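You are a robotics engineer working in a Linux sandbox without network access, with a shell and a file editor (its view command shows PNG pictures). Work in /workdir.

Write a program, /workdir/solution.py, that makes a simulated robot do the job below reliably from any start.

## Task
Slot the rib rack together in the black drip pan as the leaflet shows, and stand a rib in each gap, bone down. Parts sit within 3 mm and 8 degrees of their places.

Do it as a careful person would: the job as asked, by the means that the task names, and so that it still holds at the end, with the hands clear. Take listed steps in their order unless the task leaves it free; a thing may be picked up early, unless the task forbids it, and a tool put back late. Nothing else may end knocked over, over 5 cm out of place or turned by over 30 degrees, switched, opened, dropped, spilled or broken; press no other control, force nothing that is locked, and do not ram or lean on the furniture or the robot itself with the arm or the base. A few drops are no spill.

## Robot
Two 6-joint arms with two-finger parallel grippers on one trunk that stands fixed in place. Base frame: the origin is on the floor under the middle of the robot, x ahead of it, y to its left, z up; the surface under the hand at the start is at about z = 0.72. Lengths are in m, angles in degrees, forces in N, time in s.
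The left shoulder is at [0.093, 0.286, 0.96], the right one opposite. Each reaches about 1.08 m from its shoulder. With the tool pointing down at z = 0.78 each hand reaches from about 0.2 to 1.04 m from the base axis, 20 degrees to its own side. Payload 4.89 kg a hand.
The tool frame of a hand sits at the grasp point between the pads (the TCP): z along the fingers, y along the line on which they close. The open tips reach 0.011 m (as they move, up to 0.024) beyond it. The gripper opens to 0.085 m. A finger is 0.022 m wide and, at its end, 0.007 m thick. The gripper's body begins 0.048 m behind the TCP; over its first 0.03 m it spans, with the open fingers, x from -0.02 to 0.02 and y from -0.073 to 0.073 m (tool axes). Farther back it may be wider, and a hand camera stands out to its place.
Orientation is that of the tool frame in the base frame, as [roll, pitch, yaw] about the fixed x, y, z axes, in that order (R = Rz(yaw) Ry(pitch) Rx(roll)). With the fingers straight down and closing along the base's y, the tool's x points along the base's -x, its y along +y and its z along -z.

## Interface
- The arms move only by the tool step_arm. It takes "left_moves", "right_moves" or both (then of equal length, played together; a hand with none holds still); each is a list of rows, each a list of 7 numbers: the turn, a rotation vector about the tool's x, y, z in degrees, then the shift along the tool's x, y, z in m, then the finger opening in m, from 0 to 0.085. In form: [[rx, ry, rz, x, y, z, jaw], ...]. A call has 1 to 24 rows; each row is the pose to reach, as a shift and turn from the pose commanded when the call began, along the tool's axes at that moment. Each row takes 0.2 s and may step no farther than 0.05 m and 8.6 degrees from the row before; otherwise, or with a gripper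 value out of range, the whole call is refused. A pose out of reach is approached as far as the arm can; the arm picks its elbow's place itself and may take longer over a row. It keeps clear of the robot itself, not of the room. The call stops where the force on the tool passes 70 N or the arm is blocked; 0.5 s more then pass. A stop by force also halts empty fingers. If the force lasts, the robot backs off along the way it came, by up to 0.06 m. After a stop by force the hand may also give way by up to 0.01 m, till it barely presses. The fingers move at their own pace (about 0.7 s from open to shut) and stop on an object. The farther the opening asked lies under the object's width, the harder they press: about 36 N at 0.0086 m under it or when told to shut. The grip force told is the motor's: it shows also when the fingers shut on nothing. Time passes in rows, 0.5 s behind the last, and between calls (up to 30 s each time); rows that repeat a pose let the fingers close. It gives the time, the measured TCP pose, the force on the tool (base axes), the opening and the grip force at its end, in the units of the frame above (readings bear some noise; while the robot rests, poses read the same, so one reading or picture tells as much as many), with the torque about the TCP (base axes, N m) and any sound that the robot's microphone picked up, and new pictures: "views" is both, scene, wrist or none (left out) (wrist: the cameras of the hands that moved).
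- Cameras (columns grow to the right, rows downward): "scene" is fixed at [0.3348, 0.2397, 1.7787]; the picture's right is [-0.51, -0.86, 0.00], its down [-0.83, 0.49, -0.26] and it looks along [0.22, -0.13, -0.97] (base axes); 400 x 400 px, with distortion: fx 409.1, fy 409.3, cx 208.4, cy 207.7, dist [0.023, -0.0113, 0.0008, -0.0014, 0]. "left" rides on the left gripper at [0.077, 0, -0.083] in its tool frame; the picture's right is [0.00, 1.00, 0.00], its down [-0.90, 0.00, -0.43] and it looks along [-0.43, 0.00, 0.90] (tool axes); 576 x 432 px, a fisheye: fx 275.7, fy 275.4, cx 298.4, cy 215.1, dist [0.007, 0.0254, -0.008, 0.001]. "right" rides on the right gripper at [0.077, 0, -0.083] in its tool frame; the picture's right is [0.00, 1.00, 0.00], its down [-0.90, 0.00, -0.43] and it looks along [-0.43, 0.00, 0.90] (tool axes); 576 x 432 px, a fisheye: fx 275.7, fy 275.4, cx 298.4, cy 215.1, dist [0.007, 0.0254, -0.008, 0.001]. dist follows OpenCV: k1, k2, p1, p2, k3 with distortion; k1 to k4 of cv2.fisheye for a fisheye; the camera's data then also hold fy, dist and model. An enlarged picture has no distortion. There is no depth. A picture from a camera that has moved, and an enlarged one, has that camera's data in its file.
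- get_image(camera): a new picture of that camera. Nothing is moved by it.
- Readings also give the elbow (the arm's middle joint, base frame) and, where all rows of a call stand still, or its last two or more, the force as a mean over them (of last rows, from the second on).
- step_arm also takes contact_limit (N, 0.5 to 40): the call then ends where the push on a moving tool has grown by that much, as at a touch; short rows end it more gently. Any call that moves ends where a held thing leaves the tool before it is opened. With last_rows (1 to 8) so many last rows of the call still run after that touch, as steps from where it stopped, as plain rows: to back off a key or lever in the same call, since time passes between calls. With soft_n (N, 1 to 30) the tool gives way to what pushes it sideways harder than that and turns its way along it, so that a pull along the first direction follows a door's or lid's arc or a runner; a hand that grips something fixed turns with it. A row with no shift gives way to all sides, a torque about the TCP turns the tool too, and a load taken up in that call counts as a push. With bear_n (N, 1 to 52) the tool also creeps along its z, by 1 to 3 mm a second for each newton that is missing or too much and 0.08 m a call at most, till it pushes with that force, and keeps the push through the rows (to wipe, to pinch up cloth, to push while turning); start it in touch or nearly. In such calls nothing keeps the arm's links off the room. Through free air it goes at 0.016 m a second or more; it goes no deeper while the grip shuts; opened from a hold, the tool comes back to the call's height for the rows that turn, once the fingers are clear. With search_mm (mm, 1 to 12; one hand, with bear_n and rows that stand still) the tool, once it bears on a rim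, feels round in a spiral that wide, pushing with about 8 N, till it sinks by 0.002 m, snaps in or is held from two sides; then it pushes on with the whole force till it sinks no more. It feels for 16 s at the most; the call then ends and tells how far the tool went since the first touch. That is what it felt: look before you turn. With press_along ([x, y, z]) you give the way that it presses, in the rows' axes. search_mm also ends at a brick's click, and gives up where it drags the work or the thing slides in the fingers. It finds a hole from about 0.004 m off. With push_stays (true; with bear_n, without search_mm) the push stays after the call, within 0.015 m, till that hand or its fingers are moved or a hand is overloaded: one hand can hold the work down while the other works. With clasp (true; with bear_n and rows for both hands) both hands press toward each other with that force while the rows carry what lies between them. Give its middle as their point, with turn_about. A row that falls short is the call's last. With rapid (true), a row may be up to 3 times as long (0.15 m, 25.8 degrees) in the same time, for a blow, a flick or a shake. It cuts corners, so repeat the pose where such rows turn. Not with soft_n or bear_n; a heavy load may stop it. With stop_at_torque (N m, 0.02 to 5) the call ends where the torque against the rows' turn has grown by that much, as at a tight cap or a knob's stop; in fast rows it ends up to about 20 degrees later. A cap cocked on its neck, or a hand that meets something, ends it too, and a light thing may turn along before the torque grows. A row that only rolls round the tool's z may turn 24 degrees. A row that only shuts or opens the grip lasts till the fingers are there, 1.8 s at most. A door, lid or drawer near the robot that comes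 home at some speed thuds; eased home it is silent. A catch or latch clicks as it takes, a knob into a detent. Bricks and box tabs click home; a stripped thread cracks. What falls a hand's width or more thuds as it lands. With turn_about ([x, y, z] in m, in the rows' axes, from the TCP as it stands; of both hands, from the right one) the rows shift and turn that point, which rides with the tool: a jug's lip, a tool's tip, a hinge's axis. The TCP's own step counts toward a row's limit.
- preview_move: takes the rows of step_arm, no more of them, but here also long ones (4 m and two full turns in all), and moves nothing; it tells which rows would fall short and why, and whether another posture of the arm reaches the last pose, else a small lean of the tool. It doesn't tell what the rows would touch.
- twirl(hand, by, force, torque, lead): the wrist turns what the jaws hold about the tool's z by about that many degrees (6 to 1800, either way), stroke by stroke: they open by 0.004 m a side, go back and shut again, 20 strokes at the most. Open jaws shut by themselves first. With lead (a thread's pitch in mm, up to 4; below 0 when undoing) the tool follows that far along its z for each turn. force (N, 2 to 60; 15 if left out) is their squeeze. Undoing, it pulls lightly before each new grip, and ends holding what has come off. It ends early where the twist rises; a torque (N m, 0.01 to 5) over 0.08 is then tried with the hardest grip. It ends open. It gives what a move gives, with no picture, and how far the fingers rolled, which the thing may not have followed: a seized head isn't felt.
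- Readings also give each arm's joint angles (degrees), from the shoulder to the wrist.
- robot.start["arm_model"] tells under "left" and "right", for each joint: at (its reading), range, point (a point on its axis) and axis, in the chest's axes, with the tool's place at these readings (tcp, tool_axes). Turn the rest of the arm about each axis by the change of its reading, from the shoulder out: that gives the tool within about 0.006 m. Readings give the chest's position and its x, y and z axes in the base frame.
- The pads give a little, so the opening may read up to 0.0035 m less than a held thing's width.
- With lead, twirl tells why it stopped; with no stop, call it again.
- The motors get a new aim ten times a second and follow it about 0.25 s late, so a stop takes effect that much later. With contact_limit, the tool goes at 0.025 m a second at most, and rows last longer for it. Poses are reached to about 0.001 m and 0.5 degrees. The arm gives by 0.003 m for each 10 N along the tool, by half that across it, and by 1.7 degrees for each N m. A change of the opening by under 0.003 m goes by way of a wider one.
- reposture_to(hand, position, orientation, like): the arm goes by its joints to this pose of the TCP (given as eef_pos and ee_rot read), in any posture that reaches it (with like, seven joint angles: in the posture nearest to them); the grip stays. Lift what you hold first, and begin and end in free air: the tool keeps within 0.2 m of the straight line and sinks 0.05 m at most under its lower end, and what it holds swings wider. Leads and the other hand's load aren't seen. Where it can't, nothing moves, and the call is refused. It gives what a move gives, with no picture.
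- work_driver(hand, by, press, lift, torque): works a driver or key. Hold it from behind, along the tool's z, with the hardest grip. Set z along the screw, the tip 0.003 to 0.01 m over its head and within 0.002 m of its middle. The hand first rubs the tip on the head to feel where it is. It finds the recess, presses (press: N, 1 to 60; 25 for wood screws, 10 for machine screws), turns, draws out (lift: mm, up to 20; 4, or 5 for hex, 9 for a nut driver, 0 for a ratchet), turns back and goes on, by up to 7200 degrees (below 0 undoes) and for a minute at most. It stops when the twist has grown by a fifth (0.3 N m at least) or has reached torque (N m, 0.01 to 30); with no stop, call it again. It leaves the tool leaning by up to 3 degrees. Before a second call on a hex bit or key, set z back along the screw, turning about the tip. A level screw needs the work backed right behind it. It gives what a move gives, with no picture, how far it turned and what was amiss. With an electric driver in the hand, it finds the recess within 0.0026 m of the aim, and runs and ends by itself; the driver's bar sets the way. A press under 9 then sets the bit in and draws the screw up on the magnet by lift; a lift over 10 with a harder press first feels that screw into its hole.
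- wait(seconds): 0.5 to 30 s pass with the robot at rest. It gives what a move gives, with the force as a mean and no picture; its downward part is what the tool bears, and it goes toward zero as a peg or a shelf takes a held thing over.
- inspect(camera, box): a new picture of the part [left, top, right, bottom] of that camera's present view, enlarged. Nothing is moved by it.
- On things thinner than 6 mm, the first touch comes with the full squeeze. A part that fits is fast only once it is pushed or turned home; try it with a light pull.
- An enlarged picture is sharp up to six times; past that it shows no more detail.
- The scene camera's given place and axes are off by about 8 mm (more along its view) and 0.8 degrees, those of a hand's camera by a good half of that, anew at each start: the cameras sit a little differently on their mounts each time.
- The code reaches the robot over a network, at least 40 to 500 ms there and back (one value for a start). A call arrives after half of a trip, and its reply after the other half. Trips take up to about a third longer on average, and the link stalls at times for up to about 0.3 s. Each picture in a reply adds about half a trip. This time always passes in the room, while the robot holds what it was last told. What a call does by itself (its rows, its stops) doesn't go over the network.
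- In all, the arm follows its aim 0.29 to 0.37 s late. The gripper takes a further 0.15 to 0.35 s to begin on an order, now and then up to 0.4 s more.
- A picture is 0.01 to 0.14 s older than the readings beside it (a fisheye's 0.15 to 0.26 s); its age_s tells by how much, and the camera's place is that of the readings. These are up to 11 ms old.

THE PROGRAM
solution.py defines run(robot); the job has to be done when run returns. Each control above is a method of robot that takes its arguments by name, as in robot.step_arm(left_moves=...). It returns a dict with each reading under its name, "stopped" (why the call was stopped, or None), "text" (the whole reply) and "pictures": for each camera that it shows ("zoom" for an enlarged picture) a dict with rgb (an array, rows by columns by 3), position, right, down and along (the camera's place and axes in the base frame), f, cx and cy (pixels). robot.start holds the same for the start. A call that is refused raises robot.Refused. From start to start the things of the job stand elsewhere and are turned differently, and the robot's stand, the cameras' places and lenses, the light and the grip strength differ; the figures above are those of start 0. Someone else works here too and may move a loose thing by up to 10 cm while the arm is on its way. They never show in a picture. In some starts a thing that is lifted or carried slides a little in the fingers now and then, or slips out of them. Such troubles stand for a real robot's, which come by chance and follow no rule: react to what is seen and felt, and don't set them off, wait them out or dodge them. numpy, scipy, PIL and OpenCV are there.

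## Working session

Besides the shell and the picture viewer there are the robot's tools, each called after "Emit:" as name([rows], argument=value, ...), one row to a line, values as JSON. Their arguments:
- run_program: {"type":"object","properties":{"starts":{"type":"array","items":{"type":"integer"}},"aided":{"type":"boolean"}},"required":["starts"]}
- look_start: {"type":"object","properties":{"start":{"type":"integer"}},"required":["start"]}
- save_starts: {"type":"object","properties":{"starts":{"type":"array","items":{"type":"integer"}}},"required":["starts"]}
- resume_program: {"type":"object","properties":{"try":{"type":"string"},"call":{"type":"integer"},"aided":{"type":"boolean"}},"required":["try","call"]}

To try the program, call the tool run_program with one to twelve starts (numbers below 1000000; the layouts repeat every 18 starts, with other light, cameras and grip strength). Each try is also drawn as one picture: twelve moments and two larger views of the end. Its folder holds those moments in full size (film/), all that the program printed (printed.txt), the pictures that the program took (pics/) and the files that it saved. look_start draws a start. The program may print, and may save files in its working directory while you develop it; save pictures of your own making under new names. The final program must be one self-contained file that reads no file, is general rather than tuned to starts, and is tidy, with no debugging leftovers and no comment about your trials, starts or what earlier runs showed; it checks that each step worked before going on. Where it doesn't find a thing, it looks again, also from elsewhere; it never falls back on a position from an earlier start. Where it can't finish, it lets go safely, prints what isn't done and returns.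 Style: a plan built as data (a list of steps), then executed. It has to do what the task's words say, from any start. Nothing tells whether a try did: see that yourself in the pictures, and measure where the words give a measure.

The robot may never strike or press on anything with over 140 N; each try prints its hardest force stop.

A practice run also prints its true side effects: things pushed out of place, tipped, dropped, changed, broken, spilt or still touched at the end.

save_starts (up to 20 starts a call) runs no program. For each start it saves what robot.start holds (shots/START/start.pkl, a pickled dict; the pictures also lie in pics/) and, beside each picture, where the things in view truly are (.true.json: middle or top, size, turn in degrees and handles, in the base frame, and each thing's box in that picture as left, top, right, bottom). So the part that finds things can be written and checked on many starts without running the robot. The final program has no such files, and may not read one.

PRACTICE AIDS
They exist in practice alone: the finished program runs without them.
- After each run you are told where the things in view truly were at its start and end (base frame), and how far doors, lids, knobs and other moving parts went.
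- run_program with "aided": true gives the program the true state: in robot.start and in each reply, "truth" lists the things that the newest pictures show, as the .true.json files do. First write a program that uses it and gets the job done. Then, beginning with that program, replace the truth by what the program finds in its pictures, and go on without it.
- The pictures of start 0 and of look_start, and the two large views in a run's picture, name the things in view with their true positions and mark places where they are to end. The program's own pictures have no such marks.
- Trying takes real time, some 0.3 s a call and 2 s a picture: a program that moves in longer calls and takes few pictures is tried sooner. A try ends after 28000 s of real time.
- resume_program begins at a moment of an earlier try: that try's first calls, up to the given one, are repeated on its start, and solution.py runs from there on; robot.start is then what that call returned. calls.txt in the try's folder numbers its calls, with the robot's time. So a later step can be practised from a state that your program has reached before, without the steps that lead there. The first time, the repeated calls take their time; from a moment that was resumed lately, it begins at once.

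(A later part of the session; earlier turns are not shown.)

```bash
cd /workdir; cat src/65_job.py src/70_plan.py src/55_looking.py
```

```text
# ---------------------------------------------------------------- the steps

TRIES = 10


class Job(Handler):
    def __init__(self, robot):
        super().__init__(robot)
        self.free_spots = []

    def fit_plate(self, step):
        for _ in range(TRIES):
            try:
                hand = self.fetch_plate(step)
                if hand and self.insert(hand, step):
                    return
            except Dropped as drop:
                self.gather(step.part, drop.place)
        raise Trouble(f"a {step.part} could not be fitted")

    def plates_for(self, step):
        """The plates that may go to this seat, in the order of the stand; one that lies in the pan has to go first."""
        stock = sorted(self.stock, key=lambda plate: carry(inverse(self.stand.pose), plate.place) @ (0.1, 1, 0))
        plates = [plate for plate in stock + self.strays if plate.kind == step.part]
        return [plate for plate in plates if self.in_the_way(plate)] or plates

    def fetch_plate(self, step):
        """Takes the next plate that can be gripped, or else shifts one. Returns the hand that holds it, or None."""
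        plates, seat = self.plates_for(step), self.seat(step)
        if not plates and self.vain_searches > 3:
            raise Trouble(f"a {step.part} is not to be found")
        for plate in plates:
            grip = self.plan_grip(plate, seat)
            if grip:
                hand = self.take(plate, grip)
                if not hand and not self.knows(plate):
                    self.gather(step.part, plate.place)
                return hand
        plates.sort(key=lambda plate: plate in self.stock)
        push = first_of(self.plan_push(plate, seat) for plate in plates)
        near = self.shove(push) if push else (plates or [self.stand])[0].place
        self.strays = [plate for plate in self.strays if np.linalg.norm(plate.place - near) > 0.15]
        self.gather(step.part, near)
        return None

    def insert(self, hand, step):
        """Slots the held plate in, lets go and feels for its top. Returns whether it sits where it belongs."""
        for width in (4, 7, 10):
            if self.work_in(hand, self.lower(hand, step), width) < ENTRY[step.part] - 0.004:
                break
            self.carry(hand, raised(hand.aim, 0.06))
            self.locate_pan([], hand)
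        else:
            raise Trouble(f"a {step.part} does not go in")
        self.let_go(hand)
        if self.pan_dragged:
            hand.move(raised(hand.aim, 0.05))
            self.locate_pan([], hand)
        height = self.feel_height(hand, step)
        if height is None:
            self.gather(step.part, self.seat(step)[:3, 3])
        elif abs(height) > 0.0015:
            self.strays.append(Thing(step.part, raised(self.seat(step), height)))
        else:
            self.rack.append(step)
        return step in self.rack

    def rib_in(self, step):
        """The rib that stands upright in this step's gap, or None."""
        for rib in self.ribs:
            along, across, over = np.abs(carry(inverse(self.seat(step)), rib.place))
            if along < 0.05 and across < 0.02 and over < 0.008 and tilt(rib.pose) < 10:
                return rib
        return None

    def sits_well(self, step, play):
        rib = self.rib_in(step)
        if rib is None:
            return False
        angle = apart(levelled(rib.pose), self.seat(step))[1]
        return np.linalg.norm((rib.place - self.seat(step)[:3, 3])[:2]) < play and min(angle, 180 - angle) < 4

    def stand_rib(self, step):
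        for attempt in range(TRIES):
            if self.sits_well(step, 0.0015 + 0.0002 * min(attempt, 6)):
                return
            if self.sits_well(step, 0.007) and self.adjust_rib(self.rib_in(step), step):
                continue
            rib = self.rib_in(step) or self.next_rib(step)
            grip = rib and self.plan_grip(rib, self.seat(step))
            try:
                if not grip:
                    self.gather_ribs(self.rearrange(rib, step) if rib else self.pan.place, attempt)
                elif not self.bring_rib(rib, grip, step) and not self.knows(rib):
                    self.gather_ribs(rib.place, attempt)
            except Dropped as drop:
                self.gather_ribs(drop.place)
        raise Trouble("a rib could not be stood in its gap")

    def next_rib(self, step):
        """The loose rib that is easiest to take, or None; those that lie on the rack go first, from the top."""
        def effort(rib):
            grip = tilt(rib.pose) < 58 and self.plan_grip(rib, self.seat(step))
            return -rib.place[2] * self.in_the_way(rib), grip.cost if grip else 50 + tilt(rib.pose)

        standing = [self.rib_in(other) for other in gaps()]
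        return min((rib for rib in self.ribs if rib not in standing), key=effort, default=None)

    def bring_rib(self, rib, grip, step):
        """Takes a rib and stands it in a gap, unless something lies there. Returns whether it was taken."""
        place, hand = rib.pose, self.take(rib, grip)
        if not hand:
            return False
        if place[2, 3] < TABLE + 0.04 and tilt(place) < 5:
            self.free_spots.append(place)
        goal = self.lower(hand, step)
        if hand.measured[2, 3] < goal[2, 3] + 0.02:
            self.leave_rib(hand, goal, step)
        else:
            self.carry(hand, raised(hand.aim, 0.04))
            self.ribs.append(self.put_back(hand))
            self.gather_ribs(self.seat(step)[:3, 3], 1)
        return True

    def adjust_rib(self, rib, step):
        """Slides a rib on the rails to the middle of its gap. Returns whether it could be gripped.

        It is held by its very top, where the opening fingers cannot nudge its neighbours.
        """
        grip = not rib.fumbles and self.choose_grip(rib, self.seat(step), self.things(but=rib), "placed rib")
        if not grip or not self.get_hold(rib, grip):
            return False
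        hand, goal = grip.hand, self.seat(step) @ grip.hand.held
        goal[2, 3] = hand.measured[2, 3]
        hand.move(hand.trimmed(goal), step=0.003, settle=1)
        self.leave_rib(hand, goal, step)
        return True

    def leave_rib(self, hand, goal, step):
        """Slides a rib on the rails by what the arm has missed, lets go and looks at it."""
        for _ in range(2):
            miss = (goal[:3, 3] - hand.measured[:3, 3]) * (1, 1, 0)
            if 0.0006 < np.linalg.norm(miss) < 0.003:
                hand.move(moved(hand.aim, 0.8 * miss), settle=1)
        self.let_go(hand)
        self.check_rib(hand, step)

    def vacant_spots(self, but=None):
        """The places on the table where an earlier rib stood and nothing lies now."""
        others = self.things(but)
        return [spot for spot in self.free_spots if all(box_distance(spot[:3, 3], other) > 0.03 for other in others)]

    def put_back(self, hand):
        """Sets what a hand holds down on a vacant spot, or else where it came from. Returns that thing."""
        thing = hand.load
        spots = [spot @ turn("z", half) for spot in self.vacant_spots() for half in (0, 180)]
        spots = [spot for spot in spots if all(self.allows(hand, raised(spot @ hand.held, rise)) for rise in (0, 0.11))]
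        self.set_down(hand, min(spots, key=lambda spot: abs(heading(spot @ hand.held)), default=thing.pose))
        return thing

    def rearrange(self, rib, step):
        """Moves a rib that cannot be taken straight to its gap. Returns where to look for it then.

        It is set down where an earlier one stood, tipped onto its side if it is upside down, or pushed along.
        """
        others, upside_down = self.things(but=rib), tilt(rib.pose) > 130
        spots = self.vacant_spots(but=rib) + ([levelled(rib.pose)] if upside_down and not self.in_the_way(rib) else [])
        if upside_down:
            goals = [raised(spot, 0.004) @ turn("x", roll) for spot in spots for roll in (125, -125)]
            grip = cheapest(self.choose_grip(rib, goal, others, "stray rib", 180) for goal in goals)
        else:
            grip = tilt(rib.pose) < 20 and cheapest(self.choose_grip(rib, spot, others, "far rib") for spot in spots)
        if grip:
            if self.take(rib, grip):
                self.set_down(grip.hand, grip.goal)
            return rib.place
        push = self.plan_push(rib, self.seat(step))
        return self.shove(push) if push else rib.place

    def check_rib(self, hand, step):
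        """Looks from straight above at the rib in a gap."""
        hand.jaw = 0.085
        self.travel(hand, self.within_reach(hand, raised(self.seat(step), 0.106) @ downward()))
        view = hand.look()
        self.forget(self.rib_in(step))
        self.check_pan(view)
        rib = Thing("rib", self.seat(step))
        if self.confirm(rib, [view]) is None:
            self.gather_ribs(rib.place)
        else:
            self.ribs = [rib] + [other for other in self.ribs if box_distance(other.place, rib) > 0]

    def count_ribs(self, _step):
        """Looks at the ribs from nearby, and searches the table if any is missing."""
        studied = []
        for rib in list(self.ribs):
            if all(np.abs(rib.place - spot).max() > 0.11 for spot in studied):
                group = [other.place for other in self.ribs if np.abs(other.place - rib.place).max() < 0.22]
                middle = (np.min(group, axis=0) + np.max(group, axis=0)) / 2
                studied.append(np.clip(middle, rib.place - 0.11, rib.place + 0.11))
                self.locate_ribs(studied[-1])
        if len(self.ribs) < len(gaps()):
            self.gather_ribs(self.pan.place + (*SPOTS[0], 0), 1)

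    def inspect(self, _step):
        """Looks over the ribs till all stand well, and sets right any that a later one has nudged."""
        for round_number in range(5):
            hand = self.nearer_hand(self.pan.place)
            for step in gaps():
                self.check_rib(hand, step)
            ends = self.view_from(hand, self.pan.place + 0.05 * UP, 0.25, heading(self.pan.pose), 28)
            for rib in filter(None, map(self.rib_in, gaps())):
                if bone_evidence(rib.pose, [ends]) < -0.15:
                    rib.pose = rib.pose @ turn("x", 180)
            amiss = [step for step in gaps() if not self.sits_well(step, 0.0017 + 0.0003 * round_number)]
            if not amiss:
                return
            for step in amiss:
                self.stand_rib(step)
        raise Trouble("the ribs do not stay in the middle of their gaps")

    def withdraw(self, _step=None):
        """Puts back what a hand still holds, and parks the hands."""
        for hand in sorted(self.hands.values(), key=lambda hand: hand.parked):
            if hand.load:
                with suppress(Dropped):
                    self.put_back(hand)
            hand.jaw = 0.085 if hand.aim[2, 3] > CARRY_FOOT + 0.03 else hand.jaw
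            hand.move(raised(hand.aim, max(CARRY_FOOT + 0.06 - hand.aim[2, 3], 0)))
            self.park(hand)
# ---------------------------------------------------------------- the plan

@dataclass(frozen=True)
class Step:
    """One step of the job: the method of Job that does it, and the part with its place in the pan."""

    name: str
    action: str
    part: str = ""
    across: float = 0.0
    along: float = 0.0


PLAN = [
    Step("finding the pan, the plates and the ribs", "survey"),
    *[Step(f"rail {n} in its clips", "fit_plate", "rail", across=across)
      for n, across in enumerate((0.035, -0.035), 1)],
    *[Step(f"divider {n} across the rails", "fit_plate", "divider", along=along)
      for n, along in enumerate((-0.11, -0.055, 0.0, 0.055, 0.11), 1)],
    Step("a close look at the ribs", "count_ribs"),
    *[Step(f"a rib in gap {n}", "stand_rib", "rib", along=along)
      for n, along in enumerate((0.0825, 0.0275, -0.0275, -0.0825), 1)],
    Step("the last look at the ribs", "inspect"),
    Step("hands clear", "withdraw"),
]


def run(robot):
    job = Job(robot)
    for number, step in enumerate(PLAN):
        try:
            getattr(job, step.action)(step)
        except (Trouble, robot.Refused) as reason:
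            print(f"Stopped: {reason}. Not done: {'; '.join(left.name for left in PLAN[number:])}.")
            with suppress(Trouble, robot.Refused):
                job.withdraw()
            return
# ---------------------------------------------------------------- looking round

# Each hand's first views: the spot (ahead, outward), its distance, and the hand's yaw, pitch and roll.
SURVEY = ((-0.02, 0.02, 0.33, 0, 0, 0), (0.03, 0.09, 0.25, -80, 0, 0), (0.08, 0.04, 0.38, -35, 30, 0),
          (-0.08, -0.06, 0.25, 0, 0, 24), (0.0, -0.08, 0.38, 70, 0, 0), (-0.04, 0.1, 0.28, 10, 10, -22))
# The leans from which a spot is studied, three at a time.
GLANCES = ((0, 0, 0), (0, 28, 14), (0, 8, -22), (50, 10, 0), (-50, 10, 0), (0, 30, -12), (20, 0, 20), (0, 18, 0),
           (-30, 0, -14))
# Spots around the pan from which the whole table is seen.
SPOTS = ((0.0, -0.28), (0.16, -0.25), (0.12, 0.0), (-0.12, -0.05), (0.0, 0.22))


def gaps():
    return [step for step in PLAN if step.part == "rib"]


class Watcher(Mover):
    """Knows where the things are: the plates in the stand (`stock`), fitted (`rack`) or elsewhere (`strays`)."""

    def __init__(self, robot):
        super().__init__(robot)
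        self.first_views = [hand.view(robot.start, side) for side, hand in self.hands.items()]
        self.pan = self.stand = None
        self.pan_dragged, self.vain_searches = False, 0
        self.stock, self.strays, self.ribs, self.rack = [], [], [], []

    def seat(self, step):
        height = SEAT_FOOT[step.part] + (SIZE[step.part][2] - SIZE["pan"][2]) / 2
        return self.pan.pose @ shift(step.across, step.along, height) @ turn("z", 90 * (step.part == "rail"))

    def things(self, but=None):
        fitted = [Thing(step.part, self.seat(step)) for step in self.rack]
        known = [*pan_pieces(self.pan), self.stand, self.leaflet, *self.stock, *self.strays, *self.ribs, *fitted]
        return [thing for thing in known if thing and thing is not but]

    def covers(self, but=None):
        """The things that may hide another's outline."""
        loads = [Thing(hand.load.kind, hand.measured @ inverse(hand.held)) for hand in self.hands.values() if hand.load]
        return [thing for thing in self.things(but) + loads if thing.kind in ("rail", "divider", "rib")]

    def in_the_way(self, thing):
        """Whether a loose part lies where the rack belongs."""
        return box_distance(body_points(thing), Thing("rack", self.pan.pose)).min() < 0

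    def study(self, point, round_number=0, distance=0.26, hand=None):
        """Three views of a spot; each round takes them from other sides."""
        hand = hand or self.nearer_hand(point)
        first = 3 * (round_number % 3)
        return [self.view_from(hand, np.array(point), distance, *lean) for lean in GLANCES[first:first + 3]]

    def survey(self, _step):
        self.pan, score = find_pan(self.first_views)
        for y in (-0.1, -0.3, 0.05):
            if score < 0.35:
                self.pan, score = find_pan(self.study((0.68, y, TABLE), 0, 0.4, self.hands["right"]))
        if score < 0.35:
            raise Trouble("the pan is not to be seen")
        self.shrub = self.pan.place[:2] + SHRUB_CORNER
        views = []
        for nearer in (0.0, 0.04):
            for side, middle in (("right", -0.14), ("left", 0.02)):
                hand = self.hands[side]
                for ahead, out, distance, yaw, pitch, roll in SURVEY:
                    spot = self.pan.place + (ahead - nearer, middle + out * hand.outward, 0)
                    views.append(self.view_from(hand, spot, distance + nearer, yaw * hand.outward, pitch, roll))
            marks = calibrate(views)
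            if len(marks) > 400:
                break
        else:
            raise Trouble("the cameras do not agree with each other")
        self.leaflet, rough = find_leaflet(marks, self.pan), self.pan
        self.locate_pan(views)
        if apart(rough.pose, self.pan.pose)[0] < 0.025:
            self.shrub = self.pan.place[:2] + SHRUB_CORNER
        self.ribs = self.ribs_seen(views, self.pan.place + (0.03, -0.08, 0), (0.3, 0.45))
        self.stand = find_stand(views[-6:], self.pan.place + (0, 0.25, 0))[0]
        self.locate_plates(0)

    def locate_pan(self, views, hand=None):
        for round_number in range(4):
            if round_number or not views:
                views = self.study(self.pan.place, round_number, 0.33, hand)
            pan, score = find_pan(views)
            pan.pose, share, count = fit_pan(pan, views, self.covers())
            if score > 0.3 and share > 0.68 - 0.03 * round_number and count > 100:
                for rib in filter(self.in_the_way, self.ribs):
                    rib.pose = pan.pose @ inverse(self.pan.pose) @ rib.pose
                self.pan, self.pan_dragged = pan, False
                return
        raise Trouble("the pan is not to be seen")

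    def check_pan(self, view):
        """Follows the pan if it has crept, and finds it anew if it has been moved."""
        pose, share, count = refine_pan(self.pan, [view], [self.stand, *self.covers()])
        if share > 0.68 and count > 50 and apart(self.pan.pose, pose)[0] < 0.002:
            self.pan.pose = between(self.pan.pose, pose, 0.4 * share ** 2)
        else:
            self.locate_pan([], view.hand)

    def locate_plates(self, round_number):
        hand = self.nearer_hand(self.stand.place)
        yaw, pitch, roll = GLANCES[round_number % len(GLANCES)]
        views = [self.view_from(hand, carry(self.stand.pose, spot), 0.25, yaw, pitch + more, roll)
                 for spot, more in (((-0.02, -0.04, 0.02), 0), ((0.03, 0.04, 0.03), 20), ((-0.04, 0.05, 0.03), 0))]
        # A plate that lies on the stand hides its edge, so its last known place counts for something.
        pose, share, _ = refine_stand(self.stand, views, self.strays)
        fits = [(Thing("stand", pose), share + 0.1), find_stand(views, self.stand.place)]
        kinds = [kind for kind in CHAMFER if self.wanted(kind)]
        finds = [(find_plates(views, stand, kinds, self.stock), stand, share) for stand, share in fits if share > 0.3]
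        self.stock, self.stand, _ = max(finds, key=lambda find: 0.15 * len(find[0]) + find[2],
                                        default=([], self.stand, 0))
        self.strays = [plate for plate in self.strays if not overlaps(plate, self.stock)]

    def wanted(self, kind):
        """How many plates of a kind are still to be fitted."""
        return sum(step.part == kind and step not in self.rack for step in PLAN)

    def missing(self, kind):
        """How many plates of a kind are not accounted for."""
        return self.wanted(kind) - sum(plate.kind == kind for plate in self.stock + self.strays)

    def face(self, plate):
        """Three views of a plate from the side to which its upper face is turned."""
        ahead, left, _ = np.degrees(np.arcsin(plate.pose[:3, 1])) * np.sign(plate.pose[2, 1])
        pitch, roll, hand = np.clip(-ahead, 0, 20), np.clip(-left, -22, 22), self.nearer_hand(plate.place)
        return [self.view_from(hand, plate.place, 0.23, 0, pitch + more, roll + aside)
                for more, aside in ((-10, 10), (12, 0), (-10, -10))]

    def locate_strays(self, kind, point):
        """Finds the missing plates that lie around a point. A doubtful find has to show in new views as well."""
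        point = np.array([point[0], point[1], TABLE + 0.03])
        views = self.study(point, self.vain_searches, 0.28) + self.study(point, self.vain_searches + 1, 0.28)
        while self.missing(kind) > 0:
            things = self.things()
            plate, score = find_fallen(kind, views, point, things)
            if 0.34 < score < 0.52:
                facing = self.face(plate)
                plate, _ = rate_fallen(plate, facing + best_views(views, plate.place, 4), things)
                score = rate_fallen(plate, facing, things)[1] + 0.1
                views = views + facing
            if score < 0.52:
                return
            self.strays.append(bedded(settle_lean(plate, views, things), things))

    def gather(self, kind, near):
        """Looks for the plates of a kind till all are accounted for: in the stand, near a point, then everywhere."""
        spots = [near, self.stand.place, self.pan.place, *(self.pan.place + (*spot, 0) for spot in SPOTS)]
        for round_number, spot in enumerate(spots):
            if round_number < 3:
                self.locate_plates(round_number)
            if self.missing(kind) > 0:
                if round_number == 0:
                    with suppress(Trouble):
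                        self.locate_pan([])
                self.locate_strays(kind, spot)
            if self.missing(kind) <= 0:
                return
        self.vain_searches += 1

    def ribs_seen(self, views, centre, half=(0.2, 0.2)):
        """The ribs that these views show around a centre, but for those printed on the leaflet."""
        found = find_ribs(views, centre, half, [thing for thing in self.covers() if thing.kind != "rib"], self.ribs)
        return [rib for rib in found if not self.leaflet or box_distance(rib.place, self.leaflet) > 0.012]

    def locate_ribs(self, point, round_number=0):
        """Finds anew the ribs that lie around a point; one that has toppled is also seen from its end and its side."""
        views = self.study((point[0], point[1], TABLE + 0.04), round_number)
        found = self.ribs_seen(views, point)
        toppled = [rib for rib in found if tilt(rib.pose) > 15 or rib.place[2] > TABLE + 0.08]
        for rib, (aside, pitch) in product(toppled[:2], ((0, 35), (90, 20))):
            yaw = (heading(levelled(rib.pose)) + aside + 90) % 180 - 90
            views.append(self.view_from(self.nearer_hand(rib.place), rib.place, 0.25, yaw, pitch))
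        if toppled:
            found = self.ribs_seen(views, point)
        kept = [rib for rib in self.ribs if np.abs(rib.place - point)[:2].max() > 0.13
                or self.in_the_way(rib) and tilt(rib.pose) < 5 and looks_meaty(rib, views)]
        self.ribs = found + [rib for rib in kept if clear_of(rib, found)]

    def gather_ribs(self, near, first_round=0):
        """Looks for the ribs till all are accounted for: near a point from all sides, then everywhere."""
        spots = [near, near, *(self.pan.place + (*spot, 0) for spot in SPOTS)]
        for round_number, spot in enumerate(spots, first_round):
            self.locate_ribs(spot, round_number)
            if len(self.ribs) >= len(gaps()):
                return

    def confirm(self, thing, views):
        """Fits a thing where it is thought to be. Returns how far off that was, or None if it is not there."""
        stands, seen = tilt(thing.pose) < 15, False
        if thing.kind == "rib":
            pose, share, count = refine_rib(thing, views, self.covers(thing))
            seen = share > (0.62 if stands else 0.45) and count > 30
        elif not stands:
            pose, share = refine_fallen(thing, views, self.things(thing), LEVEL)
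            seen = share > 0.38
        if not seen and thing.kind != "rib" and tilt(thing.pose) < 60:
            pose, share = refine_plate(thing, views, 0.03 if stands else 0.005)
            seen = share > 0.45
        if not seen:
            return None
        off, thing.pose = apart(thing.pose, pose)[0], pose
        return off
```

```bash
cd /workdir/dev; cat e16.py; cat base.py | head -50; cat randplate2.py; cat slip.py; cat spy.py; cat build.py; ls ../runs | tail -15
```

```text
from offline import *
import sys
def base(i):
    j=job(i)
    if j.stand is None: j.stand=[t for t in stands()[i] if t.kind=='stand'][0]; 
    if abs(j.stand.pose[0,0])<0.7: j.stand.pose=j.stand.pose@turn('z',90)
    j.stock=[Thing('rail',j.stand.pose@shift(0,y,0.0155)) for y in(-0.07,-0.035)]+[Thing('divider',j.stand.pose@shift(x,y,0.0295)) for x,y in((-.076,0),(.076,0),(-.076,.035),(.076,.035),(-.076,.07))]
    return j
def scene(i,case,seed):
    rng=np.random.default_rng(seed*100+i); j=base(i); plates=[s for s in PLAN if s.action=='fit_plate']
    kind='rail' if case[0]=='r' else 'divider'
    n=1 if kind=='rail' else int(rng.integers(2,7))   # the step that needs it
    if kind=='rail': j.rack=plates[:1]; j.stock=j.stock[2:]
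    else: j.rack=plates[:n]; j.stock=j.stock[n+1:]
    for _ in range(4000):
        flip=turn('x',rng.choice((90,-90))); size=SIZE[kind]
        if case[1]=='s':
            pose=j.stand.pose@shift(rng.normal(0,0.01) if kind=='rail' else rng.choice((-.076,.076))+rng.normal(0,0.015),rng.uniform(-0.08,0.08),0.012)@turn('z',rng.normal(0,4))@flip
        elif case[1]=='t':
            pose=j.stand.pose@shift(rng.normal(0,0.01) if kind=='rail' else rng.choice((-.076,.076))+rng.normal(0,0.015),rng.uniform(-0.17,-0.1),-0.009)@turn('z',rng.normal(0,4))@flip
        elif case[1]=='p':
            pose=j.pan.pose@shift(rng.uniform(-.07,.07),rng.uniform(-.03,.03),-0.0065)@turn('z',90+rng.normal(0,12))@flip
        elif case[1]=='r':
            pose=j.pan.pose@shift(rng.normal(0,.012),rng.uniform(-.1,.12),0.0295)@turn('z',rng.normal(0,6))@flip
        t=Thing(kind,pose); P=carry(pose,t.size*lattice(np.linspace(-.5,.5,60),[0],np.linspace(-.5,.5,12)))
        if all(box_distance(P,o).min()>0.0005 for o in j.things()) and (case[1]!='t' or abs(pose[1,3]-j.pan.place[1])>0.16): break
    else: return None
    j.strays=[t]; return j,t,plates[n]
def f(a):
    s=scene(*a)
    if s is None: return a,'-'
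    j,t,st=s; t0=time.time(); out=[(t.place[:2]-j.pan.place[:2]).round(3).tolist()]
    for k in range(4):
        g=j.plan_grip(t,j.seat(st))
        if g: out.append(f'GRIP {g.hand.side[0]}{g.cost:.1f}'); break
        u=j.plan_push(t,j.seat(st))
        if not u: out.append('NOPUSH'); break
        w=u.stroke if u.on_top else u.stroke-0.01*unit(u.stroke)
        out.append(f"[{'drag' if u.on_top else 'push'} {u.hand.side[0]} {(w[:2]*1000).round()} {u.cost:.1f}]"); t.pose=moved(t.pose,w)
    else: out.append('FAIL')
    return a,*out,f'{time.time()-t0:.0f}s'
if __name__=='__main__':
    from multiprocessing import Pool
    with Pool(2) as p:
        for o in p.imap(f,[(i,c,int(sys.argv[2]) if len(sys.argv)>2 else 0) for c in sys.argv[1].split(',') for i in range(18)]): print(*o,flush=True)
import numpy as np, cv2, pickle, time
from scipy.spatial.transform import Rotation as Rot
from PIL import Image

def Rz(a): return Rot.from_euler('z',a,degrees=True).as_matrix()
def Ry(a): return Rot.from_euler('y',a,degrees=True).as_matrix()
def Rx(a): return Rot.from_euler('x',a,degrees=True).as_matrix()
DOWN=np.diag([-1.,1,-1])
def down(yaw=0,pitch=0): return Rz(yaw)@DOWN@Ry(pitch)

class Arm:
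    def __init__(s,robot,side):
        s.r=robot; s.side=side; st=robot.start
        s.p=np.array(st[side+'_eef_pos']); s.R=Rot.from_euler('xyz',st[side+'_ee_rot'],degrees=True).as_matrix(); s.jaw=min(0.085,st[side+'_width'])
        s.last=st
    def rows(s,p,R,jaw,step=0.045,turn=8.0):
        dp=s.R.T@(np.array(p)-s.p); rv=Rot.from_matrix(s.R.T@R).as_rotvec(degrees=True)
        n=int(max(1,np.ceil(np.linalg.norm(dp)/step),np.ceil(np.linalg.norm(rv)/turn)))
        return n,rv,dp
    def go(s,p=None,R=None,jaw=None,step=0.045,turn=8.0,hold=0,**kw):
        p=s.p if p is None else np.array(p,float); R=s.R if R is None else R; jaw=s.jaw if jaw is None else jaw
        while True:
            n,rv,dp=s.rows(p,R,jaw,step,turn)
            m=min(n,24-hold)
            rows=[[*(rv*k/n),*(dp*k/n),jaw] for k in range(1,m+1)]
            if m==n: rows+=[rows[-1]]*hold
            out=s.r.step_arm(**{s.side+'_moves':[list(map(float,r)) for r in rows]},**kw)
            s.last=out; s.jaw=jaw
            if out['stopped']:
                s.p,s.R=s.meas(); return out
            s.p=s.p+s.R@(dp*m/n); s.R=s.R@Rot.from_rotvec(rv*m/n,degrees=True).as_matrix()
            if m==n: return out
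    def meas(s):
        return np.array(s.last[s.side+'_eef_pos']),Rot.from_euler('xyz',s.last[s.side+'_ee_rot'],degrees=True).as_matrix()
def keep(name,pic,out=None):
    d=dict(pic); 
    if out is not None: d['read']={k:v for k,v in out.items() if k!='pictures'}
    pickle.dump(d,open(name+'.pkl','wb'))
def project(pic,P):
    d=np.atleast_2d(P)-pic['position']
    x,y,z=d@pic['right'],d@pic['down'],d@pic['along']
    a,b=x/z,y/z
    fy=pic.get('fy',pic['f'])
    if pic.get('model')=='fisheye':
        r=np.hypot(x,y); t=np.arctan2(r,z); k=pic['dist']
        td=t*(1+k[0]*t**2+k[1]*t**4+k[2]*t**6+k[3]*t**8); s=td/np.maximum(r,1e-9); a,b=x*s,y*s
    elif pic.get('model')=='radial':
        k=pic['dist']; r2=a*a+b*b; s=1+k[0]*r2+k[1]*r2*r2+k[4]*r2**3
        a,b=a*s+2*k[2]*a*b+k[3]*(r2+2*a*a),b*s+k[2]*(r2+2*b*b)+2*k[3]*a*b
    return np.stack([pic['cx']+pic['f']*a,pic['cy']+fy*b],1)
# ---- dev only: early plate slips, no ribs
_run0=_run
def _run(robot):
    rng=np.random.default_rng(int(np.asarray(robot.start['pictures']['scene']['rgb']).sum()))
    _Slip.plan={('rail',int(rng.integers(0,2))):int(rng.integers(3,9)),('divider',int(rng.integers(0,4))):int(rng.integers(3,9))}
    PLAN[:]=[s for s in PLAN if s.action in('survey','fit_plate','withdraw')]
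    _note('plan',_Slip.plan); _run0(robot)
# ---- dev only: lets go of chosen parts at a random moment of their way
class _Slip:
    kinds={}; plan={}; picks=0; left=None
_play=Hand.play
def _slipping(self,poses,**o):
    if self.load is None or _Slip.left is None or o: return _play(self,poses,**o)
    if _Slip.left>=len(poses): _Slip.left-=len(poses); return _play(self,poses,**o)
    n,_Slip.left=_Slip.left,None; back=inverse(self.aim); part=poses[:min(n+4,24)]; n=min(n,len(part)-1)
    rows=[[*map(float,np.degrees(c[3:])),*map(float,c[:3]),float(self.jaw if k<n else min(self.width+0.012,0.085))] for k,c in enumerate(untwist(back@p) for p in part)]
    self.reply=self.robot.step_arm(**{self.side+'_moves':rows})
    self.reply=self.robot.step_arm(**{self.side+'_moves':[[0,0,0,0,0,0,float(self.jaw)]]})
    self.aim,self.readings=self.measured,0; _note('SLIP',self.load.kind,self.aim.copy())
    return 'the held thing left the tool'
Hand.play=_slipping
_lift=Handler.lift
def _arming(self,thing,grip):
    k=_Slip.kinds[thing.kind]=_Slip.kinds.get(thing.kind,-1)+1; _Slip.left=_Slip.plan.get(_Slip.picks,_Slip.plan.get((thing.kind,k))); _Slip.picks+=1
    return _lift(self,thing,grip)
Handler.lift=_arming
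# ---- dev only: logging proxy
import pickle as _pk, sys as _sys, traceback as _tb
_K={'long slotted rail':'rail','divider plate':'divider','rubbed beef rib':'rib','black drip pan':'pan','grooved plate stand':'stand'}
class _Spy:
    log=[]; truth=[]; clock=0; n=0
    def __init__(s,r): s._r=r; s.start=r.start; s.Refused=r.Refused; s._keep('start',{},r.start)
    def _keep(s,name,kw,o):
        _Spy.clock=o.get('clock',_Spy.clock); _Spy.truth=[t for t in o.get('truth',[]) if t['name'] in _K]
        f=_sys._getframe(2); st=[]
        while f is not None and len(st)<14: st.append(f.f_code.co_name); f=f.f_back
        d={k:v for k,v in o.items() if k not in('pictures','truth','arm_model','text')}
        d.update(call=_Spy.n,name=name,stack=st,truth=[{k:v for k,v in t.items() if k!='box'} for t in _Spy.truth],pics=list(o.get('pictures',{})),kw={k:(v if 'moves' not in k else (len(v),v[-1])) for k,v in kw.items()})
        d['notes']=[l for l in o.get('text','').split('\n') if any(w in l for w in('leant','sound','left the','short','reach','heard'))]
        if 'bear_n' in kw: d['text']=o.get('text','')
        _Spy.log.append(d); _Spy.n+=1
    def __getattr__(s,name):
        def call(**kw):
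            o=getattr(s._r,name)(**kw); s._keep(name,kw,o); return o
        return call
def _note(*a): _Spy.log.append(dict(note=a,clock=_Spy.clock,call=_Spy.n-1))
def _watch(owner,name,show):
    f=getattr(owner,name) if owner else globals()[name]
    def g(*a,**k):
        try: r=f(*a,**k)
        except Exception as e: _note(name,'raised',repr(e)); raise
        _note(name,*show(r,*a)); return r
    if owner: setattr(owner,name,g)
    else: globals()[name]=g
_run=run
def run(robot):
    try: _run(_Spy(robot))
    except Exception: _note('crash',_tb.format_exc()); print(_tb.format_exc()[-200:])
    finally: _pk.dump(_Spy.log,open('log.pkl','wb'))
_watch(Handler,'lower',lambda r,s,h,st:(st.name,r.copy(),h.measured[:3,3]-r[:3,3]))
_watch(Handler,'work_in',lambda r,s,h,g,w:(w,r))
_watch(Handler,'feel_height',lambda r,s,h,st:(st.name,r))
_watch(Handler,'take',lambda r,s,t,g:(t.kind,g.hand.side,r and r.side,t.pose.copy(),g.cost,g.local.copy()))
_watch(Handler,'shove',lambda r,s,p:(p.thing.pose.copy(),p.hand.side,p.stroke,p.cost,p.on_top))
_watch(Handler,'close_on',lambda r,s,t,g:(t.kind,g.hand.side,r,g.hand.width,g.hand.force,g.hand.held))
_watch(Handler,'hand_over',lambda r,s,h,g:(h.side,g.goal.copy()))
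_watch(Watcher,'gather',lambda r,s,k,p:(k,s.missing(k),len(s.strays)))
_watch(None,'find_fallen',lambda r,*a:(r[0] and r[0].pose.copy(),r[0] and f'{tilt(r[0].pose):.0f}/{r[1]:.2f}'))
_watch(Handler,'set_down',lambda r,s,h,p:(p.copy(),))
_watch(Watcher,'confirm',lambda r,s,t,v:(t.kind,r,t.pose.copy()))
_watch(Watcher,'locate_pan',lambda r,s,*a:(s.pan.pose.copy(),))
_watch(Watcher,'check_pan',lambda r,s,*a:(s.pan.pose.copy(),))
_watch(Watcher,'locate_plates',lambda r,s,*a:(s.stand.pose.copy(),''.join(p.kind[0] for p in s.stock)))
_watch(Watcher,'locate_ribs',lambda r,s,*a:(len(s.ribs),[(*np.round(x.place,3).tolist(),round(tilt(x.pose))) for x in s.ribs]))
_watch(Watcher,'survey',lambda r,s,*a:(len(s.ribs),s.leaflet and s.leaflet.pose.copy()))
_watch(None,'calibrate',lambda r,v:(len(r),_pk.dump({x.hand.side:x.hand.mount for x in v},open('mount.pkl','wb'))))
_watch(Job,'adjust_rib',lambda r,s,rib,st:(st.name,r))
import sys,glob
parts=[open(f).read().rstrip('\n') for f in sorted(glob.glob('/workdir/src/[0-9]*.py'))]
src='\n\n\n'.join(parts)+'\n'
open('/workdir/dev/prog.py','w').write(src)
for extra in sys.argv[1:]: src+='\n\n'+open(f'/workdir/dev/{extra}.py').read()
open('/workdir/solution.py','w').write(src)
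compile(src,'solution','exec'); print(len(src.split('\n')),'lines')
039_start261
040_start251
041_start251
042_start251
043_start262
043_start263
043_start264
043_start265
043_start266
043_start267
043_start268
043_start270
043_start271
043_start272
043_start278
```

```bash
cd /workdir/dev; cat brief.py; python3 brief.py '043_*' | cut -c1-220 | head -220
```

```text
from lg import *
import os
for pat in sys.argv[1:]:
  for d in sorted(glob.glob('/workdir/runs/'+pat)):
    if not os.path.exists(d+'/log.pkl'): continue
    out=[]
    for e in pickle.load(open(d+'/log.pkl','rb')):
        if 'note' not in e:
            if e.get('stopped') and 'as much as' not in e['stopped'] and 'bear_n' not in e['kw']: out.append(f"!!{e['call']}:{e['stopped'][:30]}")
            continue
        n=e['note']; k=n[0]
        if len(n)>1 and isinstance(n[1],str) and n[1]=='raised': out.append(f"{k}:{n[2][:8]}@{e['call']}")
        elif k=='take': out.append(n[1][0:2]+(n[3] or 'NO')[0].upper()+('' if n[3] else f"@{e['call']}"))
        elif k=='adjust_rib': out.append('adj'+n[1][-1]+('' if n[2] else f"NO@{e['call']}"))
        elif k=='SLIP': out.append(f"SLIP-{n[1]}@{e['call']}")
        elif k=='feel_height' and (n[2] is None or abs(n[2])>0.001): out.append(f"h={n[2] and round(n[2]*1000,1)}@{e['call']}")
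        elif k=='work_in' and n[2]>0.0025: out.append(f"w{n[2]*1000:.0f}")
        elif k in('shove','hand_over','set_down'): out.append(f"{k}@{e['call']}")
        elif k=='gather': out.append(f"g({n[2]},{n[3]})")
        elif k=='find_fallen': out.append(f"ff={n[2]}")
        elif k=='locate_ribs': out.append(f"lr{n[1]}"+''.join(f"/{x[3]}" for x in n[2] if x[3]>10))
        elif k=='crash': out.append('CRASH '+n[1][-100:])
    print(os.path.basename(d),*out)
043_start262 SLIP-rail@44 take:Dropped(@44 g(0,0) raL raL diL diL SLIP-divider@129 lower:Dropped(@129 ff=107/0.44 g(0,1) diL shove@187 ff=35/0.32 ff=101/0.34 ff=115/0.74 g(0,1) shove@260 ff=116/0.52 g(0,1) shove@291 ff=1
043_start263 raR w4 raR SLIP-rail@81 lower:Dropped(@81 ff=0/0.67 g(0,1) raR diR SLIP-divider@140 lower:Dropped(@140 ff=51/0.55 g(0,1) diR diR diR take:Dropped(@241 g(0,0) diR diR
043_start264 raL SLIP-rail@77 take:Dropped(@77 ff=96/0.64 g(0,1) shove@106 ff=92/0.75 g(0,1) hand_over@152 raR diR diR diL w4 shove@261 g(0,0) shove@273 g(0,0) diR SLIP-divider@293 lower:Dropped(@293 ff=62/0.51 g(0,1) sh
043_start265 SLIP-rail@45 take:Dropped(@45 ff=93/0.70 g(0,1) raR hand_over@113 raL SLIP-divider@138 take:Dropped(@138 g(0,0) diR diR diR diR diR
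043_start266 raL raL SLIP-rail@78 lower:Dropped(@78 ff=0/0.63 g(0,1) raL SLIP-divider@148 take:Dropped(@148 g(0,0) diR diR diL diL shove@249 g(0,0) diR
043_start267 raL SLIP-rail@45 lower:Dropped(@45 ff=0/0.49 g(0,1) raL shove@104 ff=41/0.47 g(0,1) shove@142 ff=41/0.36 g(0,1) shove@179 ff=43/0.33 ff=33/0.36 ff=2/0.47 g(0,1) raN@262 raN@272 shove@279 ff=41/0.45 g(0,1) sh
043_start268 SLIP-rail@44 take:Dropped(@44 g(0,0) raL raL diR diR diR SLIP-divider@152 lower:Dropped(@152 ff=89/0.65 g(0,1) shove@184 ff=45/0.28 ff=89/0.73 g(0,1) hand_over@248 diR shove@268 g(0,0) diR shove@307 g(0,0) d
043_start270 SLIP-rail@44 take:Dropped(@44 ff=92/0.69 g(0,1) raL w3 hand_over@123 raR SLIP-divider@148 take:Dropped(@148 g(0,0) diL diR diL diL shove@252 g(0,0) diL w19
043_start271 raL raL SLIP-rail@84 lower:Dropped(@84 ff=1/0.64 g(0,1) raL diR diR SLIP-divider@198 take:Dropped(@198 ff=36/0.61 g(0,1) shove@230 ff=40/0.47 g(0,1) shove@266 ff=48/0.31 ff=39/0.64 ff=1/0.38 g(0,1) shove@327
043_start272 raL raL SLIP-rail@67 lower:Dropped(@67 ff=1/0.62 g(0,1) raL diR diR SLIP-divider@150 lower:Dropped(@150 ff=59/0.50 g(0,1) shove@187 ff=59/0.57 g(0,1) shove@217 ff=53/0.51 g(0,1) diL diL shove@299 g(0,0) diR 
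043_start278 raL raL SLIP-rail@68 lower:Dropped(@68 ff=0/0.64 g(0,1) raL w3 diR diR diR diL SLIP-divider@213 lower:Dropped(@213 ff=89/0.72 g(0,1) hand_over@258 diR shove@280 g(0,0) diL
```

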